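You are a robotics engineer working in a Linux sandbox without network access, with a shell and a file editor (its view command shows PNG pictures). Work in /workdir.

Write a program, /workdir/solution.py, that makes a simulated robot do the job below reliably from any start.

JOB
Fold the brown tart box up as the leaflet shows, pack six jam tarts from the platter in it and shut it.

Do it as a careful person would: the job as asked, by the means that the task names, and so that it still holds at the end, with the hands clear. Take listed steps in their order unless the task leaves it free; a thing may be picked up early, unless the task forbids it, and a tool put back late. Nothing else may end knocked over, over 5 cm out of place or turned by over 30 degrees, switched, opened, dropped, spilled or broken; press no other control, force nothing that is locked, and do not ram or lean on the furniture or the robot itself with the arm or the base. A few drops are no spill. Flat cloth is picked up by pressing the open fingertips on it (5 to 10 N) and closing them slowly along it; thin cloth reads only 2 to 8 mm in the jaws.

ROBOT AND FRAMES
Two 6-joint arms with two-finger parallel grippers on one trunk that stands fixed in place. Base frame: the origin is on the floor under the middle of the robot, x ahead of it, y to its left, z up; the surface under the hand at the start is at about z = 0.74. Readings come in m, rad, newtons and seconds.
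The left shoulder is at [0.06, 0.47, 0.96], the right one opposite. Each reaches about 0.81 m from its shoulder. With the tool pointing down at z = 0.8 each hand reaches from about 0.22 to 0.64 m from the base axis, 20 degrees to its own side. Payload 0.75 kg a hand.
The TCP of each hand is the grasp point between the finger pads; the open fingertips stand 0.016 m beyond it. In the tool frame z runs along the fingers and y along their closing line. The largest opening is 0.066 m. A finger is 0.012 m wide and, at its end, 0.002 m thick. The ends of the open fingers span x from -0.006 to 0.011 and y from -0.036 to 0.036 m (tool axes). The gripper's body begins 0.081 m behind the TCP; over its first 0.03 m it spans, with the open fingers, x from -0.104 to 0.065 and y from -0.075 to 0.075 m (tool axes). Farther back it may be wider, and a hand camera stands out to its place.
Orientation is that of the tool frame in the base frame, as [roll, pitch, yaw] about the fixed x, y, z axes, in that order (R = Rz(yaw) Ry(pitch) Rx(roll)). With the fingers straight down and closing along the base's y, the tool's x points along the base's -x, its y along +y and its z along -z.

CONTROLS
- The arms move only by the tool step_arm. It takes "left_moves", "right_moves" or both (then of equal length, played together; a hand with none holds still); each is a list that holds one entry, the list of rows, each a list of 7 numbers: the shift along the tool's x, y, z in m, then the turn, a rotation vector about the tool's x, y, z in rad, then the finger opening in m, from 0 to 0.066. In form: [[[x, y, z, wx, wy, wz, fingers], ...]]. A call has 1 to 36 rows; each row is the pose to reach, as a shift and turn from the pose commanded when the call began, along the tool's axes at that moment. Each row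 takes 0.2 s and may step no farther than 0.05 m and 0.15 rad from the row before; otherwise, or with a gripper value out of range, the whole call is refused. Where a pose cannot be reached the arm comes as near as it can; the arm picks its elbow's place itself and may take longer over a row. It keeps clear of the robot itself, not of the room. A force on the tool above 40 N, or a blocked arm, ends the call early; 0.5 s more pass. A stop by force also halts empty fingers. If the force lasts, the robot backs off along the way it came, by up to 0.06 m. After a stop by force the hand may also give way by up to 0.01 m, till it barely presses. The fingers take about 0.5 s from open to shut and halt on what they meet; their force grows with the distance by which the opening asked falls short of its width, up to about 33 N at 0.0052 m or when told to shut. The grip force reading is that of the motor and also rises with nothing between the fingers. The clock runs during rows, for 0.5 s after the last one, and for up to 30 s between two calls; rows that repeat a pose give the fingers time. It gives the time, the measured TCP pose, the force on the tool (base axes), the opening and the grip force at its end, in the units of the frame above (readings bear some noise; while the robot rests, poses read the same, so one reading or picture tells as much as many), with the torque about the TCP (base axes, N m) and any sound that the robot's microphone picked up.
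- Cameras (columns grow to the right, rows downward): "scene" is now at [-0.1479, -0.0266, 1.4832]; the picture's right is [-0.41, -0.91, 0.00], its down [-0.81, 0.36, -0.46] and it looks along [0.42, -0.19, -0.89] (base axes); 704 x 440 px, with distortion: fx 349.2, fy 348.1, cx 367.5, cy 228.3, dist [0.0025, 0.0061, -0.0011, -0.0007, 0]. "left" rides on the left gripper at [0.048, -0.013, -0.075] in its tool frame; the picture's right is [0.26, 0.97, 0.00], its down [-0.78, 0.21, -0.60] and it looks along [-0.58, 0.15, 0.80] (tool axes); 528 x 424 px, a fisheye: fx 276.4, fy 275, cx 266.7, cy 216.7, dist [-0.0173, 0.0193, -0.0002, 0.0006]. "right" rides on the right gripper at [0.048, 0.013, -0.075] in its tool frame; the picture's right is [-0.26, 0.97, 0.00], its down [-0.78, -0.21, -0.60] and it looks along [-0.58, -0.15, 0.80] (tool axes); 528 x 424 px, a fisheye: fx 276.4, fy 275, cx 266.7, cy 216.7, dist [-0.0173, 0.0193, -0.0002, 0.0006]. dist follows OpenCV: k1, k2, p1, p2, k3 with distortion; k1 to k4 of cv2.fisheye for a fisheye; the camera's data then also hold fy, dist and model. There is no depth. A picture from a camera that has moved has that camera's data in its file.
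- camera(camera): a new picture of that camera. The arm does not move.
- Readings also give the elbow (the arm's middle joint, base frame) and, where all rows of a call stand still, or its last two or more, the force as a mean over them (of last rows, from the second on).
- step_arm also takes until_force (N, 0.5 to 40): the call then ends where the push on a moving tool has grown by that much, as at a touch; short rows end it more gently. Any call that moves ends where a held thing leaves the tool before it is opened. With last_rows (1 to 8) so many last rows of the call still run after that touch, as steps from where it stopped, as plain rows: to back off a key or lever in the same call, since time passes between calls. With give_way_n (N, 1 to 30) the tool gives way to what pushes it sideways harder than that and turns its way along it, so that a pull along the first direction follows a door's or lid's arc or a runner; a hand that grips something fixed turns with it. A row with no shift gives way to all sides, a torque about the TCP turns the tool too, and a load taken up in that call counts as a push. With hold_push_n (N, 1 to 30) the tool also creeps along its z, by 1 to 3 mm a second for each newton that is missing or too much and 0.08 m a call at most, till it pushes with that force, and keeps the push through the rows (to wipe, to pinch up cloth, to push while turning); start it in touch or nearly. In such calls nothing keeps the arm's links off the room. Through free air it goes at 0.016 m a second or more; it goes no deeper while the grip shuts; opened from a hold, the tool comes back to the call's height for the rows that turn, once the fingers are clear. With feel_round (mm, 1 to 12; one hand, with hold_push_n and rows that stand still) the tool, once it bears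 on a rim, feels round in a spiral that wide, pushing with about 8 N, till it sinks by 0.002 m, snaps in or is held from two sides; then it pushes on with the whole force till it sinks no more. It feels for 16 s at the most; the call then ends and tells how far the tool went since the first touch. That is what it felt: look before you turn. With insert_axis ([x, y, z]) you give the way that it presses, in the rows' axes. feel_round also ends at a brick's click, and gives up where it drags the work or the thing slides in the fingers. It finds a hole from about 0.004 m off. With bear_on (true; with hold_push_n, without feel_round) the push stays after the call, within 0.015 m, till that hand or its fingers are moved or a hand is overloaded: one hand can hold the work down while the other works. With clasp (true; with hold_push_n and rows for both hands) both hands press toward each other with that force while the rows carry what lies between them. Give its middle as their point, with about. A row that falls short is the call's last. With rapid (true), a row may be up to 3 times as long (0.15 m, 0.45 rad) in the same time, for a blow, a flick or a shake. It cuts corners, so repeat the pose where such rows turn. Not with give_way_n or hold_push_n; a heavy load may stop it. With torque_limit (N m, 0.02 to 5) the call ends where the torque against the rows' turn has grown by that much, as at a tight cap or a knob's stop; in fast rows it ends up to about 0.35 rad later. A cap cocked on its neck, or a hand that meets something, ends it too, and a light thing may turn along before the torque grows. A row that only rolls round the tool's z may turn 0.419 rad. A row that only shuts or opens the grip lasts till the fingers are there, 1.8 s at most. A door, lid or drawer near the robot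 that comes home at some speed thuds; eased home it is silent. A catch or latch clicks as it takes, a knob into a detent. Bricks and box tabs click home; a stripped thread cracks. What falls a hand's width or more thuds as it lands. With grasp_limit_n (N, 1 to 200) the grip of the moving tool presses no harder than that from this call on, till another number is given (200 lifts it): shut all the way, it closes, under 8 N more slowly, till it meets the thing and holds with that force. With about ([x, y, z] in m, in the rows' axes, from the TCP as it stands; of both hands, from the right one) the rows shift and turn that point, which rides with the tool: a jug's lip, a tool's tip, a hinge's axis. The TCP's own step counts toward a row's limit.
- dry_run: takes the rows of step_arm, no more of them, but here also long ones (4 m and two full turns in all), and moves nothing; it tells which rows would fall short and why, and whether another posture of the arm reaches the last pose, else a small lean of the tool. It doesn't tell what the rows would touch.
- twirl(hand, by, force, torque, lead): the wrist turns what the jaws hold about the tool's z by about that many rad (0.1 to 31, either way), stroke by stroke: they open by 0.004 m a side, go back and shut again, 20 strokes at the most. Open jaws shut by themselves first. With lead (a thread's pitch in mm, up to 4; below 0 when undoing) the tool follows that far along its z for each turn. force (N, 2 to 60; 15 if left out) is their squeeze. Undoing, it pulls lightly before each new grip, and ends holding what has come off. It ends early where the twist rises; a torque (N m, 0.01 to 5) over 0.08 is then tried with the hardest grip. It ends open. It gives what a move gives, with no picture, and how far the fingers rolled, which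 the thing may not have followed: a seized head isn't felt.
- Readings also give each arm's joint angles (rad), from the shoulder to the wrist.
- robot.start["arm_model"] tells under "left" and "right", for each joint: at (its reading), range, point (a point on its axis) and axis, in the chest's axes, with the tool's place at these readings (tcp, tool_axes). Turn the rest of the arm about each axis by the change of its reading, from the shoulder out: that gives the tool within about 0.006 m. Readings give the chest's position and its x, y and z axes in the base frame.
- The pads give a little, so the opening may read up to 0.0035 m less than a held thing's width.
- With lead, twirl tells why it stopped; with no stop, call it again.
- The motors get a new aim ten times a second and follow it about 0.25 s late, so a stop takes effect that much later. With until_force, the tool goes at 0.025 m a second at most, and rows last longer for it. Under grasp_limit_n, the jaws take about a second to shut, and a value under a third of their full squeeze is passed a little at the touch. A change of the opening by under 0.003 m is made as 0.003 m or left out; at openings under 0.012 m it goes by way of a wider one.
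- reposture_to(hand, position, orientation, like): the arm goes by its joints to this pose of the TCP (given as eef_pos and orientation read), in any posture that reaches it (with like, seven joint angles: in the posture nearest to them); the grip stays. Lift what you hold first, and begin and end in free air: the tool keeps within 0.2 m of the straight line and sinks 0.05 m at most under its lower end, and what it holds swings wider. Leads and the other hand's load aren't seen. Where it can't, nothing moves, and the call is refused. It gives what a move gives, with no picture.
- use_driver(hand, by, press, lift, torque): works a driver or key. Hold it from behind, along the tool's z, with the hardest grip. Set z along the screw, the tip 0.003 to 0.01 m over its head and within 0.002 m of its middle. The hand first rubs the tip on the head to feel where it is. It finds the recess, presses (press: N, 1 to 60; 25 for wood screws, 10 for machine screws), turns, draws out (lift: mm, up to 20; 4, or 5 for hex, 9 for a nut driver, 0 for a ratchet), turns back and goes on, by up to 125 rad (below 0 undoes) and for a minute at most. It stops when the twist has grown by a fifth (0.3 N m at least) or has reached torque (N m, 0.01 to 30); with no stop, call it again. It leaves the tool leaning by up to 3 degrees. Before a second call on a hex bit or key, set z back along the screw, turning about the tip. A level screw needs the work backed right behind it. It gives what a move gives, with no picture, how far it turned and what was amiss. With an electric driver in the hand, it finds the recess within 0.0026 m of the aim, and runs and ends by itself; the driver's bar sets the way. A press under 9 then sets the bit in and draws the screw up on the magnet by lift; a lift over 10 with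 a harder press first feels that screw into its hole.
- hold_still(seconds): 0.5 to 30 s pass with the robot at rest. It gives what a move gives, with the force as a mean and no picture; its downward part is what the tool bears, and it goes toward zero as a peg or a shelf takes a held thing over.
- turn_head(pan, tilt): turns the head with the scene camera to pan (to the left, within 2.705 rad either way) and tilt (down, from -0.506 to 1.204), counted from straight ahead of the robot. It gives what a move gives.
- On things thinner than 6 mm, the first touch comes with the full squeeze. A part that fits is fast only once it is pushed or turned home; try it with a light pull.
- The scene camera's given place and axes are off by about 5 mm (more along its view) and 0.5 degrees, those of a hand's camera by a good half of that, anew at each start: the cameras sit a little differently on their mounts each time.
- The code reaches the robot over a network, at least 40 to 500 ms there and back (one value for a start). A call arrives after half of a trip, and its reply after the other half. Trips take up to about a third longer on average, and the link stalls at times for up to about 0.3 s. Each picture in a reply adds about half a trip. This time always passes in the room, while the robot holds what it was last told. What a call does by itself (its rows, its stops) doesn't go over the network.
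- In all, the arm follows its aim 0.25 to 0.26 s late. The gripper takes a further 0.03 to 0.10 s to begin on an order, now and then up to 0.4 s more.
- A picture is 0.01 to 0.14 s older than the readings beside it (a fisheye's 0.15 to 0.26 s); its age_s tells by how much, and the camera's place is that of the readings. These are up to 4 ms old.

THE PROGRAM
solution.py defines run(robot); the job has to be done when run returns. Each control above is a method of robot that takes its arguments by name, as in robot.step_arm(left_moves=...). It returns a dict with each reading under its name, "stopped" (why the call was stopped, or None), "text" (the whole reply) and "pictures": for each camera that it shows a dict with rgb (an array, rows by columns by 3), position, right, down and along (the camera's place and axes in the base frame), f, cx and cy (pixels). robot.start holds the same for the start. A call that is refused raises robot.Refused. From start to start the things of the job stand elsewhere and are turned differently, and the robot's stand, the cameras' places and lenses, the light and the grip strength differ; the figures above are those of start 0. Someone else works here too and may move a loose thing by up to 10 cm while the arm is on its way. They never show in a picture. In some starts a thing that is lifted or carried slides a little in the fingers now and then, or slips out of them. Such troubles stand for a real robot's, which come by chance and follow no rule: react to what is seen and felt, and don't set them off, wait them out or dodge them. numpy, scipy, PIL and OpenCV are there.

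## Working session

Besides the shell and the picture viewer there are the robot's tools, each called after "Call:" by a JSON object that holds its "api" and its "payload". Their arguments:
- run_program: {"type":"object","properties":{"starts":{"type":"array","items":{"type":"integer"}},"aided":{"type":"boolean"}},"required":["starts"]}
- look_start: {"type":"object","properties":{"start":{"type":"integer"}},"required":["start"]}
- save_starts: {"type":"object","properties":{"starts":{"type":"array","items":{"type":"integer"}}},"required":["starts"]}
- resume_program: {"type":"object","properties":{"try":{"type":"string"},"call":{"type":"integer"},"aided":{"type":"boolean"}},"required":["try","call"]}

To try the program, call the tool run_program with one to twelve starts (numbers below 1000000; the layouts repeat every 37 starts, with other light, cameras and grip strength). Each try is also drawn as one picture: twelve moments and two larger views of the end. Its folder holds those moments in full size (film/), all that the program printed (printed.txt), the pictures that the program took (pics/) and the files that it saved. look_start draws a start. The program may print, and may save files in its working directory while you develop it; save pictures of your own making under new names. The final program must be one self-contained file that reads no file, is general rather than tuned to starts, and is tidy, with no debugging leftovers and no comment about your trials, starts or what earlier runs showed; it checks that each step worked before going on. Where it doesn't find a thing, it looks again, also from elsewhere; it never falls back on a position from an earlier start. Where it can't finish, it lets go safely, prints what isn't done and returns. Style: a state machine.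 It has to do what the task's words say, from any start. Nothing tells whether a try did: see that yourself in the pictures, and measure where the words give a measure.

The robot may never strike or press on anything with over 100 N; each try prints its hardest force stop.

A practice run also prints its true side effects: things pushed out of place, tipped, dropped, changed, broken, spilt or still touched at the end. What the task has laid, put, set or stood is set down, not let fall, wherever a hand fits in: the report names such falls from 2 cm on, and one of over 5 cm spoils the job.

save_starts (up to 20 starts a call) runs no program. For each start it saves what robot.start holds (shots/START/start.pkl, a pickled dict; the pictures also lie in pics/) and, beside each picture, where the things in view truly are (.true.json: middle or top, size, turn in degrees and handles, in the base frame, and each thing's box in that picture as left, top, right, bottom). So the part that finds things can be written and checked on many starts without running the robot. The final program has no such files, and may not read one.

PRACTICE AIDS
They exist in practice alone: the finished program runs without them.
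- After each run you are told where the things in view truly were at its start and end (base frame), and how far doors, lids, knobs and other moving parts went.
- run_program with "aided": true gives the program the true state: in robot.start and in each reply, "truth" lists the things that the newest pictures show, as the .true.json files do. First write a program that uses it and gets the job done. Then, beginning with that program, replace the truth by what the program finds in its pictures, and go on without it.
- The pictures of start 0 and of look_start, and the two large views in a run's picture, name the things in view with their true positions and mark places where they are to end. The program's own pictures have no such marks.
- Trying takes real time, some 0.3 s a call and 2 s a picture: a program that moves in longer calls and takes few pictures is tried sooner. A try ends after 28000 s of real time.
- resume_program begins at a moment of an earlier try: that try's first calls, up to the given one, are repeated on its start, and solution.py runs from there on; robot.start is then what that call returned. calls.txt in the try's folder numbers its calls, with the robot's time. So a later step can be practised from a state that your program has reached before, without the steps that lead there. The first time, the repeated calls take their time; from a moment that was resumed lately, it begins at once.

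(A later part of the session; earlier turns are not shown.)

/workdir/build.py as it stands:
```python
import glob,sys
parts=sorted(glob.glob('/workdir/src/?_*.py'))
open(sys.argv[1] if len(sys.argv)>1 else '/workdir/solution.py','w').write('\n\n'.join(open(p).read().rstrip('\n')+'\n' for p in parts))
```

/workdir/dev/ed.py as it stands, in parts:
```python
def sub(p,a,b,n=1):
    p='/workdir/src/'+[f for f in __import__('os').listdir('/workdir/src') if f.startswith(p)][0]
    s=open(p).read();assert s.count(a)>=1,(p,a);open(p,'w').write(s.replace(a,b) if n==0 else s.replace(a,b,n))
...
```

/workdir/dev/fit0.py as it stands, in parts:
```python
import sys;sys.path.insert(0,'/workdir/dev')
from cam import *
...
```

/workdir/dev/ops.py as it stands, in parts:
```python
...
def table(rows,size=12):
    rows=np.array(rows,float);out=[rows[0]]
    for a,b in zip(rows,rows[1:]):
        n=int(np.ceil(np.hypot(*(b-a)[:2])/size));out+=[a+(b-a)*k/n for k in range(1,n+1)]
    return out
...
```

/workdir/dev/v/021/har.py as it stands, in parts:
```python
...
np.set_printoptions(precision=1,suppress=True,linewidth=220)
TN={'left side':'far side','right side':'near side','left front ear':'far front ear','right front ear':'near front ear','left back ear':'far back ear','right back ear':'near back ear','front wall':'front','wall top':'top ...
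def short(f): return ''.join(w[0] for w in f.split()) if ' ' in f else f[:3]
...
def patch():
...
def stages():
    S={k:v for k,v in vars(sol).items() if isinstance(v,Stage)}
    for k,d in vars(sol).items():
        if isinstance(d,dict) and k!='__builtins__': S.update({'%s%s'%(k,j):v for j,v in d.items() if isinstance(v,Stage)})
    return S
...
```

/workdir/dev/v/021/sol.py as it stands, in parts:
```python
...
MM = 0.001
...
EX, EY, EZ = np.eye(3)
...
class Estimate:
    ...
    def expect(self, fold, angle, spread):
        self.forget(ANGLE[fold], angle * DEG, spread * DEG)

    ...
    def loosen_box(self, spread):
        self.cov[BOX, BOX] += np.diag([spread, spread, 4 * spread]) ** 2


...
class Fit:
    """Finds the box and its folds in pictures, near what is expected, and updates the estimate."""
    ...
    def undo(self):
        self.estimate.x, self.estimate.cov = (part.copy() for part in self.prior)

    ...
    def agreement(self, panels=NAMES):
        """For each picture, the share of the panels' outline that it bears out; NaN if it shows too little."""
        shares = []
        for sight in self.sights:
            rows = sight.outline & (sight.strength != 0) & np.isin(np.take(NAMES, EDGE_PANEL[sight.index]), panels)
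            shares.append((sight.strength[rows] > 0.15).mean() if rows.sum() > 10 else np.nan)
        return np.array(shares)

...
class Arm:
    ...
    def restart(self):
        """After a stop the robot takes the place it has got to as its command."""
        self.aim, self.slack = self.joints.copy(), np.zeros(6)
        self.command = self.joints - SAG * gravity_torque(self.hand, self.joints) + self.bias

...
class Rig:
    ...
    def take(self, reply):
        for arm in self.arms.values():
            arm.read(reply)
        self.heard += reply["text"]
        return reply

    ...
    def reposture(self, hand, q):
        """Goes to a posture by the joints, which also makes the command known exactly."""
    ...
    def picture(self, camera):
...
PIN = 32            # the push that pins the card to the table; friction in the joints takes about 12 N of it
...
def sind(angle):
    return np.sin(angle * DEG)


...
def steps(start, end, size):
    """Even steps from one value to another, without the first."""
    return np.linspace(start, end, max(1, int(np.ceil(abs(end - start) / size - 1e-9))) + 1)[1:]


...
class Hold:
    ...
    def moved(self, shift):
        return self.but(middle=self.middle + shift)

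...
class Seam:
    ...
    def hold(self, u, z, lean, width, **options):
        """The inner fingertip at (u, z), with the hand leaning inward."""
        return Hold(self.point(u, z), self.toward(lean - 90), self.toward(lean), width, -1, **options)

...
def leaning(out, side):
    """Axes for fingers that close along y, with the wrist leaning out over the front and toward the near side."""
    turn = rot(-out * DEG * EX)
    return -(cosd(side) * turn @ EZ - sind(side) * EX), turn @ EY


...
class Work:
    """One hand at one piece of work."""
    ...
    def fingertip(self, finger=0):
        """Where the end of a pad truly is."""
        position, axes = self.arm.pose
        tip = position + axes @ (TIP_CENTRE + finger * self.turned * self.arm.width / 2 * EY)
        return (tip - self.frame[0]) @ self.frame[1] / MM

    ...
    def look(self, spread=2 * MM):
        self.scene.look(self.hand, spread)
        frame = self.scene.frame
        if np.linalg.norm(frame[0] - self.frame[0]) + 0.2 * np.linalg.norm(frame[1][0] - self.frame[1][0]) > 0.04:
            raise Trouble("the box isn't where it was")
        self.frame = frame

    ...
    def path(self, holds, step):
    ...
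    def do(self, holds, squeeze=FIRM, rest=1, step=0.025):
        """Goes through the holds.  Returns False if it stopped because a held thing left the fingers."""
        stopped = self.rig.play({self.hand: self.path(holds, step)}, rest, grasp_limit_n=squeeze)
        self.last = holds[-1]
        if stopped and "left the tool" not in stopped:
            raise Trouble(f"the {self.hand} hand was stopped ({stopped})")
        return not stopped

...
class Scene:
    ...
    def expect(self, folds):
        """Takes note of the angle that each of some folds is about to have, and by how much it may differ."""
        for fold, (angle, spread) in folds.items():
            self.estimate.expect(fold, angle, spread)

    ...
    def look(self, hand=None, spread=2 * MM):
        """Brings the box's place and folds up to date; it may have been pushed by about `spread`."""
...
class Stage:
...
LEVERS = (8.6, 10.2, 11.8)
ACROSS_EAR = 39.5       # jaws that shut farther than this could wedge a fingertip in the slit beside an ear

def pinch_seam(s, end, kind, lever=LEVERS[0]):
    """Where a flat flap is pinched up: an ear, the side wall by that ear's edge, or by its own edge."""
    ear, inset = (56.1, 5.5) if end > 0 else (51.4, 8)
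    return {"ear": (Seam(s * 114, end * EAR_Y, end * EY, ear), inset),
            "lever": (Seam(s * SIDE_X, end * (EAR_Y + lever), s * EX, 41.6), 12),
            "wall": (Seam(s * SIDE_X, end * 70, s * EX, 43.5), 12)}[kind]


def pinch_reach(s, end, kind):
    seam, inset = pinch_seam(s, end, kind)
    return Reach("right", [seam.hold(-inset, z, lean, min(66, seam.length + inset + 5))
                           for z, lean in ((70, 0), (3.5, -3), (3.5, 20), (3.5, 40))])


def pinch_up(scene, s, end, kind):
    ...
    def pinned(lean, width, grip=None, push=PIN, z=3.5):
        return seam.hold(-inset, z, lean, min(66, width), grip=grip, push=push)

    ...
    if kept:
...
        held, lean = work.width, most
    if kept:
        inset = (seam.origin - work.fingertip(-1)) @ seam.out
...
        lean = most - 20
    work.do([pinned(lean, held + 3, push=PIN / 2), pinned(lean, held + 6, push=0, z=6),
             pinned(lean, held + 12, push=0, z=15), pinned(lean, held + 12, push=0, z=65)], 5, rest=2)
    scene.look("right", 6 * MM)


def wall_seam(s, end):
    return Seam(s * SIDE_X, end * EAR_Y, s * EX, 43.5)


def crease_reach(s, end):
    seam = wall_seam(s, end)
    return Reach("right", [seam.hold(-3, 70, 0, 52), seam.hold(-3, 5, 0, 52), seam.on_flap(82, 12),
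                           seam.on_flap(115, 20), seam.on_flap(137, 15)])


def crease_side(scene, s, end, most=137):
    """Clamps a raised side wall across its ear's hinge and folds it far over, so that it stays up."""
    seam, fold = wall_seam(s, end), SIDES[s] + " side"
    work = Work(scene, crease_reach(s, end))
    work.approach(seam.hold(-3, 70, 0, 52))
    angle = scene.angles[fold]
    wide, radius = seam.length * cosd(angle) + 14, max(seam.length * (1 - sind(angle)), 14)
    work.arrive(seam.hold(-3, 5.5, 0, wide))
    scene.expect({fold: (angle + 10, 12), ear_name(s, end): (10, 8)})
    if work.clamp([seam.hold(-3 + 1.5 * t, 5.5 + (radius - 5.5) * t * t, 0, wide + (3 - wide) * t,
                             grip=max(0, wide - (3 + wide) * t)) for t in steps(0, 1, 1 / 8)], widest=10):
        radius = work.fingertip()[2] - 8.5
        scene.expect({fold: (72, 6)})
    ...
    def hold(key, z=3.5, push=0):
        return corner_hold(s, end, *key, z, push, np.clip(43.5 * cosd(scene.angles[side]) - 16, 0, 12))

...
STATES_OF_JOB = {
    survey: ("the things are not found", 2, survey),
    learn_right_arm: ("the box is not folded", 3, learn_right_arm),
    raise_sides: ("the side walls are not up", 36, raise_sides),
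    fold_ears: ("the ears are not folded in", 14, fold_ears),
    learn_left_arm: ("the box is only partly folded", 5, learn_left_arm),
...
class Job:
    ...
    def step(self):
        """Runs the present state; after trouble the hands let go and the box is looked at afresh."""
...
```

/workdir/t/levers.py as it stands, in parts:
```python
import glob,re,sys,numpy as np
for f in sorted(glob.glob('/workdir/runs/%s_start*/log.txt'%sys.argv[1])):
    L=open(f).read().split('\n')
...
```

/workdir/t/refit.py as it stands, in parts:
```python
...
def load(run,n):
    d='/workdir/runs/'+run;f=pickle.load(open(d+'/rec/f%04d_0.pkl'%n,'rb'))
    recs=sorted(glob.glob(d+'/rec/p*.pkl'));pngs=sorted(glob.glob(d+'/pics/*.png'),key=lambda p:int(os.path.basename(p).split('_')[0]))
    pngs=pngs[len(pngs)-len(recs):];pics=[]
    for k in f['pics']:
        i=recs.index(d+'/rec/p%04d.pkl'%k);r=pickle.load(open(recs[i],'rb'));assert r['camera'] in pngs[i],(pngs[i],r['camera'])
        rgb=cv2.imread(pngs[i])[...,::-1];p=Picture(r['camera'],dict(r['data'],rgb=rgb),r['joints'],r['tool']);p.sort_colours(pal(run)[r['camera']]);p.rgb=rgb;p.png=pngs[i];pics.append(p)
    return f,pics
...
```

```bash
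cd /workdir; python - <<'E'
import sys
sys.path.insert(0,'/workdir/dev')
from ed import *
sub('k','''# jaws that shut farther than this could wedge a fingertip in the slit beside an ear''','''# the jaws stay this wide on an ear's edge, so as not to squeeze it edge to edge''')
sub('k','''pinned(lean, held + 12, push=0, z=65)], 5, rest=2)
    scene.look("right", 6 * MM)
''','''pinned(lean, held + 12, push=0, z=65)], 5, rest=2)
    for tilt in (9, 14) * (kind == "lever"):
        if not hangs_on_finger(scene):
            break
        shed_blank(work, seam, tilt)
    scene.look("right", 6 * MM)


def hangs_on_finger(scene):
    """Whether the blank has come up with the right hand, whose camera then doesn't show it on the table."""
    scene.estimate.loosen_box(5 * MM)
    fit = Fit(scene.estimate, [scene.rig.picture("right")])
    fit.undo()
    return fit.agreement()[0] < 0.5


def shed_blank(work, seam, tilt):
    """Frees a fingertip that is wedged in the slit beside an ear: the other one pins the ear and levers it out."""
    def astride(lean, width=15, z=3.5, push=0):
        return seam.hold(-10, z + width * sind(max(-lean, 0)), lean, width, push=push)

    work.do([work.last.moved(-58 * EZ), astride(36, 56, 5)] + [astride(36, z=5)] * 4
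            + [astride(lean, push=PIN / 2) for lean in steps(36, 12, 6)]
            + [astride(lean, push=PIN - 4) for lean in [*steps(12, -tilt, 4), -tilt, -tilt]], 5, rest=0)
    work.do([astride(-tilt, push=PIN / 2), astride(-tilt, z=7), astride(0, z=15), astride(18, 56, 65)], rest=2)
''')
E
awk 'length>120' src/*.py; python build.py dev/v/021/sol2.py; cat > solution.py <<'E'
import sys,pickle,glob,os
sys.path.insert(0,'/workdir/dev/v/021')
import sol2;sys.modules['sol']=sol2
import sol,har
from sol import *
def run(robot):
    os.makedirs('ck',exist_ok=True);os.makedirs('rec',exist_ok=True);har.LOG=open('log.txt','w');har.SPY=har.Spy(robot);har.patch()
    ck={'50':'162_start50/ck/0037*','80':'160_start80/ck/0053*'}[os.getcwd().split('_start')[-1]]
    n,job=pickle.load(open(glob.glob('/workdir/runs/'+ck)[0],'rb'));job.lost=0
    sc=job.scene;sc.rig.robot=har.SPY;sc.stage=har.stages().get(sc.stage);sc.rig.take(robot.start);arm=sc.rig.arms['right'];arm.restart();arm.grip=arm.width
    sc.rig.reposture('right',arm.aimed_joints)
    seam,inset=pinch_seam(-1,-1,'lever');work=Work(sc,pinch_reach(-1,-1,'lever'))
    inset=(seam.origin-work.fingertip(-1))@seam.out;har.log('inset',inset,work.fingertip(-1))
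    work.last=seam.hold(-inset,65,18,work.width);sc.expect({'near side':(13,9),'near back ear':(18,5)})
    for tilt in (9,14):
        h=hangs_on_finger(sc);har.log('hangs',h)
        if not h: break
        shed_blank(work,seam,tilt)
    sc.look('right',6*MM)
    job.runs={s:0 for s in STATES_OF_JOB}
    for k in range(2): har.log('==');job.step()
E
```

```text
(no output)
```

Call:
{"api": "resume_program", "payload": {"try": "162_start50", "call": 46, "aided": true}}

```text
start 50: the program ran to its end; ended at 119 s after 33 calls; force stops 0; side effects: none; picture: runs/163_start50/film.png
truly, at the start (base frame, m): brown tart box middle [0.477, -0.269, 0.741], turned -162.0 degrees; jam tart middle [0.48, 0.184, 0.761], turned -158.0 degrees; brown tart box inside top [0.477, -0.271, 0.743], turned -162.0 degrees; jam tart middle [0.366, 0.14, 0.761], turned 177.0 degrees; jam tart middle [0.447, 0.107, 0.761], turned 160.0 degrees; jam tart middle [0.408, 0.022, 0.761], turned -124.0 degrees; jam tart middle [0.331, 0.062, 0.761], turned -160.0 degrees; jam tart middle [0.407, 0.223, 0.761], turned -170.0 degrees; platter middle [0.407, 0.123, 0.745], turned 155.0 degrees; brown tart box right front ear middle [0.327, -0.185, 0.741], turned to 0.0 degrees (shut 90.0, open 0.0); brown tart box inner wall middle [0.425, -0.104, 0.741], turned to 0.0 degrees (shut 90.0, open 0.0); brown tart box wall top middle [0.432, -0.128, 0.741], turned to 0.0 degrees (shut 90.0, open 0.0); brown tart box front wall middle [0.44, -0.151, 0.741], turned to -0.0 degrees (shut 90.0, open 0.0); brown tart box right side middle [0.364, -0.305, 0.741], turned to 0.0 degrees (shut 90.0, open 0.0); brown tart box left front ear middle [0.552, -0.114, 0.741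], turned to 0.0 degrees (shut 90.0, open 0.0); brown tart box left side middle [0.589, -0.233, 0.741], turned to 0.0 degrees (shut 90.0, open 0.0)
truly, at the end (base frame, m): brown tart box middle [0.49, -0.262, 0.742], turned -165.0 degrees; jam tart middle [0.48, 0.184, 0.761], turned -158.0 degrees; brown tart box inside top [0.491, -0.263, 0.743], turned -165.0 degrees; jam tart middle [0.366, 0.14, 0.761], turned 177.0 degrees; jam tart middle [0.447, 0.107, 0.761], turned 160.0 degrees; jam tart middle [0.408, 0.022, 0.761], turned -124.0 degrees; jam tart middle [0.331, 0.062, 0.761], turned -160.0 degrees; jam tart middle [0.407, 0.223, 0.761], turned -170.0 degrees; brown tart box right back ear middle [0.415, -0.408, 0.76], turned to 23.2 degrees (shut 90.0, open 0.0); brown tart box right side middle [0.378, -0.293, 0.751], turned to 26.3 degrees (shut 90.0, open 0.0); brown tart box back wall middle [0.523, -0.381, 0.742], turned to 0.0 degrees (shut 90.0, open 0.0); brown tart box right lid wing middle [0.45, -0.526, 0.742], turned to 0.9 degrees (shut 90.0, open 0.0); brown tart box lid middle [0.554, -0.494, 0.741], turned to -0.0 degrees (shut 90.0, open 0.0); brown tart box right front ear middle [0.345, -0.172, 0.751], turned to -0.0 degrees (shut 90.0, open 0.0); brown tart box left back ear middle [0.636, -0.349, 0.742], turned to 0.7 degrees (shut 90.0, open 0.0); brown tart box left side middle [0.604, -0.23, 0.741], turned to -0.0 degrees (shut 90.0, open 0.0)
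truly, parts that move: brown tart box right front ear turns from 90 (shut) to 0 (open) degrees: 0 at the start, -0.1 to 0 on the way, -0 at the end; brown tart box inner wall turns from 90 (shut) to 0 (open) degrees: 0 at the start, 0 to 0 on the way, 0 at the end; brown tart box wall top turns from 90 (shut) to 0 (open) degrees: 0 at the start, 0 to 0 on the way, 0 at the end; brown tart box front wall turns from 90 (shut) to 0 (open) degrees: -0 at the start, -0 to -0 on the way, 0 at the end; brown tart box right side turns from 90 (shut) to 0 (open) degrees: 0 at the start, 0 to 53.3 on the way, 26.3 at the end; brown tart box left front ear turns from 90 (shut) to 0 (open) degrees: 0 at the start, 0 to 0 on the way, 0 at the end; brown tart box left side turns from 90 (shut) to 0 (open) degrees: 0 at the start, 0 to 0 on the way, -0 at the end; brown tart box right back ear turns from 90 (shut) to 0 (open) degrees: 0 at the start, 0 to 51 on the way, 23.2 at the end
```

Call:
{"api": "resume_program", "payload": {"try": "159_start80", "call": 61, "aided": true}}

```text
start 80: the program ran to its end; ended at 134 s after 34 calls; force stops 0; side effects: none; picture: runs/164_start80/film.png
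truly, at the start (base frame, m): brown tart box middle [0.374, -0.241, 0.741], turned -170.0 degrees; jam tart middle [0.372, 0.052, 0.761], turned -72.0 degrees; brown tart box inside top [0.375, -0.243, 0.743], turned -170.0 degrees; jam tart middle [0.289, 0.142, 0.761], turned -46.0 degrees; jam tart middle [0.466, 0.135, 0.761], turned -12.0 degrees; jam tart middle [0.373, 0.14, 0.761], turned -88.0 degrees; jam tart middle [0.458, 0.049, 0.761], turned -48.0 degrees; jam tart middle [0.281, 0.06, 0.761], turned -58.0 degrees; brown tart box wall top middle [0.35, -0.095, 0.741], turned to 0.0 degrees (shut 90.0, open 0.0); brown tart box front wall middle [0.354, -0.12, 0.741], turned to -0.0 degrees (shut 90.0, open 0.0); brown tart box inner wall middle [0.346, -0.071, 0.741], turned to 0.0 degrees (shut 90.0, open 0.0); brown tart box right front ear middle [0.237, -0.137, 0.741], turned to 0.0 degrees (shut 90.0, open 0.0); brown tart box left front ear middle [0.47, -0.098, 0.741], turned to 0.0 degrees (shut 90.0, open 0.0); platter middle [0.373, 0.097, 0.745], turned -93.0 degrees; brown tart box right side middle [0.258, -0.261, 0.741], turned to 0.0 degrees (shut 90.0, open 0.0); brown tart box left side middle [0.491, -0.222, 0.741], turned to 0.0 degrees (shut 90.0, open 0.0)
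truly, at the end (base frame, m): brown tart box middle [0.408, -0.233, 0.742], turned -173.0 degrees; jam tart middle [0.372, 0.052, 0.761], turned -72.0 degrees; brown tart box inside top [0.409, -0.234, 0.743], turned -173.0 degrees; jam tart middle [0.289, 0.142, 0.761], turned -46.0 degrees; jam tart middle [0.466, 0.135, 0.761], turned -12.0 degrees; jam tart middle [0.373, 0.14, 0.761], turned -88.0 degrees; jam tart middle [0.458, 0.049, 0.761], turned -48.0 degrees; jam tart middle [0.281, 0.06, 0.761], turned -58.0 degrees; brown tart box right back ear middle [0.312, -0.365, 0.76], turned to 25.5 degrees (shut 90.0, open 0.0); brown tart box right side middle [0.293, -0.246, 0.75], turned to 24.4 degrees (shut 90.0, open 0.0); brown tart box back wall middle [0.423, -0.355, 0.741], turned to -0.0 degrees (shut 90.0, open 0.0); brown tart box right lid wing middle [0.329, -0.488, 0.742], turned to 0.1 degrees (shut 90.0, open 0.0); brown tart box lid middle [0.437, -0.472, 0.741], turned to 0.0 degrees (shut 90.0, open 0.0); brown tart box left back ear middle [0.54, -0.341, 0.742], turned to 1.0 degrees (shut 90.0, open 0.0); brown tart box right front ear middle [0.278, -0.122, 0.75], turned to 0.0 degrees (shut 90.0, open 0.0); brown tart box left side middle [0.526, -0.219, 0.742], turned to 0.3 degrees (shut 90.0, open 0.0)
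truly, parts that move: brown tart box wall top turns from 90 (shut) to 0 (open) degrees: 0 at the start, 0 to 0 on the way, 0 at the end; brown tart box front wall turns from 90 (shut) to 0 (open) degrees: -0 at the start, -0 to 0.2 on the way, 0.2 at the end; brown tart box inner wall turns from 90 (shut) to 0 (open) degrees: 0 at the start, 0 to 0 on the way, 0 at the end; brown tart box right front ear turns from 90 (shut) to 0 (open) degrees: 0 at the start, 0 to 0 on the way, 0 at the end; brown tart box left front ear turns from 90 (shut) to 0 (open) degrees: 0 at the start, 0 to 0 on the way, 0 at the end; brown tart box right side turns from 90 (shut) to 0 (open) degrees: 0 at the start, 0 to 52.5 on the way, 24.4 at the end; brown tart box left side turns from 90 (shut) to 0 (open) degrees: 0 at the start, 0 to 0.3 on the way, 0.3 at the end; brown tart box right back ear turns from 90 (shut) to 0 (open) degrees: 36.4 at the start, -0 to 54.2 on the way, 25.5 at the end
```

```bash
cd /workdir; for f in runs/16[34]_start*/log.txt; do echo $f; grep -v "do r pinch_up" $f | cut -c1-170; done
```

```text
runs/163_start50/log.txt
   1   69.9 inset 3.0817079132914103 [ -93.4 -107.6   64.7]
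   2   69.9   fit r [5.] at [ 472.2 -265.7   17.3] err [-8.8  0.3  0.3] TILT 13 bac0/-3 ns15/11 nbe18/20
   2   69.9 hangs True
   3   75.4     do r shed_blank 1911 miss [ 3.2  0.2 -0.7] w 14.1/15 sq 0 F [ 4.  0. 12.]
   4   78.0     do r shed_blank 1914 miss [-1.4  0.3 -0.4] w 55.5/56 sq 0 F [-3.  0.  1.]
   5   78.0   fit r [98.] at [ 477.8 -263.9   16.9] err [-5.2  1.1 -0.1]  ns9/11 nbe9/8
   5   78.0 hangs False
   7   78.0   fit sr [100.  96.] at [ 477.8 -263.8   16.9] err [-5.2  1.2 -0.1]  ns7/11 nbe9/8
   7   78.0 ==
   7   78.0  > pinch_up -1 -1 ear
  10   83.4   fit sr [100.  97.] at [ 478.5 -263.3   16.9] err [-4.5  1.7 -0.1]  ns9/11 nbe9/8
  20   98.8   fit sr [100.  95.] at [ 479.8 -261.2   15.7] err [-4.2  1.8 -0.3]  ns9/12 nbe26/23
  20   98.8 ==
  20   98.8  > pinch_up -1 -1 lever
  23  103.5   fit sr [100.  92.] at [ 478.6 -260.4   15.8] err [-5.4  2.6 -0.2]  ns9/12 nbe26/23
  31  117.8   fit r [96.] at [ 485.  -259.    15.7] err [-5.   3.   0.7]  ns27/26 nbe24/23
  33  117.8   fit sr [100.  96.] at [ 485.  -258.8   15.7] err [-5.   3.2  0.7]  ns25/26 nbe26/23
runs/164_start80/log.txt
   1   85.5 inset 4.9657806037211 [ -91.5 -105.8   65.1]
   2   85.5   fit r [8.] at [ 393.9 -241.8    6.1] err [-13.1  -6.8  -1.9] TILT 16 ns14/4* nbe18/27*
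   2   85.5 hangs True
   3   90.9     do r shed_blank 1911 miss [ 0.7 -1.1 -0.7] w 14.0/15 sq 0 F [ 2.  2. 13.]
   4   93.3     do r shed_blank 1914 miss [0.8 0.1 1.1] w 56.1/56 sq 0 F [-0.  0. -2.]
   5   93.3   fit r [100.] at [ 397.7 -239.3    6.5] err [-6.3 -4.3 -1.5]  ns6/4 nbe9/9
   5   93.3 hangs False
   7   93.3   fit sr [ 99. 100.] at [ 397.3 -239.1    6.6] err [-6.7 -4.1 -1.4]  ns5/4 nbe9/9
   7   93.3 ==
   7   93.3  > pinch_up -1 -1 ear
  10   98.1   fit sr [100.  93.] at [ 397.4 -239.1    6.7] err [-6.6 -4.1 -1.3]  ns4/4 nbe9/9
  22  115.6   fit sr [100.  93.] at [ 399.5 -237.1    5.7] err [-6.5 -4.1 -1.3]  ns4/4 nbe27/25
  22  115.6 ==
  22  115.6  > pinch_up -1 -1 lever
  25  120.0   fit sr [100.  88.] at [ 399.  -236.8    5.7] err [-7.  -3.8 -1.3]  ns4/4 nbe26/25
  32  133.2   fit r [95.] at [ 400.6 -236.     5.7] err [-7.4 -3.  -1.3]  ns25/24 nbe25/26
  34  133.2   fit sr [99. 94.] at [ 400.9 -236.     5.7] err [-7.1 -3.  -1.3]  ns23/24 nbe27/26
```

```bash
cd /workdir && awk 'length>120' src/*.py; python build.py && cp solution.py dev/cand_165.py && wc solution.py && python -m py_compile solution.py && diff dev/cand_159.py solution.py
```

```text
  3033  17622 142705 solution.py
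1839a1840
> ACROSS_EAR = 39.5       # the jaws stay this wide on an ear's edge, so as not to squeeze it edge to edge
1865a1867,1869
>     def holding(lean, width, grip, push=PIN):
>         return pinned(lean, width, ACROSS_EAR if kind == "lever" else grip, push)
> 
1876c1880
<     kept = work.do([pinned(a, held - max(a, 0) * 0.08, held - 11) for a in steps(lean, 24, 3.5)], squeeze, rest=0)
---
>     kept = work.do([holding(a, held - max(a, 0) * 0.08, held - 11) for a in steps(lean, 24, 3.5)], squeeze, rest=0)
1879c1883
<         kept = work.do([pinned(a, held - (a - 24) * 0.15, held - 12) for a in steps(24, most, 4)], 5)
---
>         kept = work.do([holding(a, held - (a - 24) * 0.15, held - 12) for a in steps(24, most, 4)], 5)
1883c1887
<         work.do([pinned(a, held, held - 9, 0.7 * PIN) for a in steps(most, most - 20, 6)], 5, rest=0)
---
>         work.do([holding(a, held, held - 9, 0.7 * PIN) for a in steps(most, most - 20, 6)], 5, rest=0)
1886a1891,1894
>     for tilt in (9, 14) * (kind == "lever"):
>         if not hangs_on_finger(scene):
>             break
>         shed_blank(work, seam, tilt)
1889a1898,1916
> def hangs_on_finger(scene):
>     """Whether the blank has come up with the right hand, whose camera then doesn't show it on the table."""
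>     scene.estimate.loosen_box(5 * MM)
>     fit = Fit(scene.estimate, [scene.rig.picture("right")])
>     fit.undo()
>     return fit.agreement()[0] < 0.5
> 
> 
> def shed_blank(work, seam, tilt):
>     """Frees a fingertip that is wedged in the slit beside an ear: the other one pins the ear and levers it out."""
>     def astride(lean, width=15, z=3.5, push=0):
>         return seam.hold(-10, z + width * sind(max(-lean, 0)), lean, width, push=push)
> 
>     work.do([work.last.moved(-58 * EZ), astride(36, 56, 5)] + [astride(36, z=5)] * 4
>             + [astride(lean, push=PIN / 2) for lean in steps(36, 12, 6)]
>             + [astride(lean, push=PIN - 4) for lean in [*steps(12, -tilt, 4), -tilt, -tilt]], 5, rest=0)
>     work.do([astride(-tilt, push=PIN / 2), astride(-tilt, z=7), astride(0, z=15), astride(18, 56, 65)], rest=2)
> 
> 
2970a2998
>         self.lost = 0       # how often in a row the box couldn't be found after trouble
2976c3004
<         if self.runs[self.state] > most:
---
>         if self.runs[self.state] > most or self.lost > 3:
2979c3007,3009
<             return self.attempt(self.scene.withdraw, lambda: self.scene.park(*HANDS))
---
>             self.attempt(self.scene.withdraw)
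>             self.attempt(lambda: self.scene.park(*HANDS))
>             return
2981c3011
<             self.state = self.state(self.scene)
---
>             self.state, self.lost = self.state(self.scene), 0
2988c3018
<                 self.attempt(lambda: self.scene.look(spread=10 * MM))
---
>                 self.lost = 0 if self.attempt(lambda: self.scene.look(spread=10 * MM)) else self.lost + 1
2990,2995c3020,3027
<     def attempt(self, *actions):
<         for action in actions:
<             try:
<                 action()
<             except (Trouble, self.scene.rig.robot.Refused) as trouble:
<                 print(f"Going on, though {trouble}.")
---
>     def attempt(self, action):
>         """Does something that may fail without ending the job.  Returns whether it worked."""
>         try:
>             action()
>         except (Trouble, self.scene.rig.robot.Refused) as trouble:
>             print(f"Going on, though {trouble}.")
>             return False
>         return True
```

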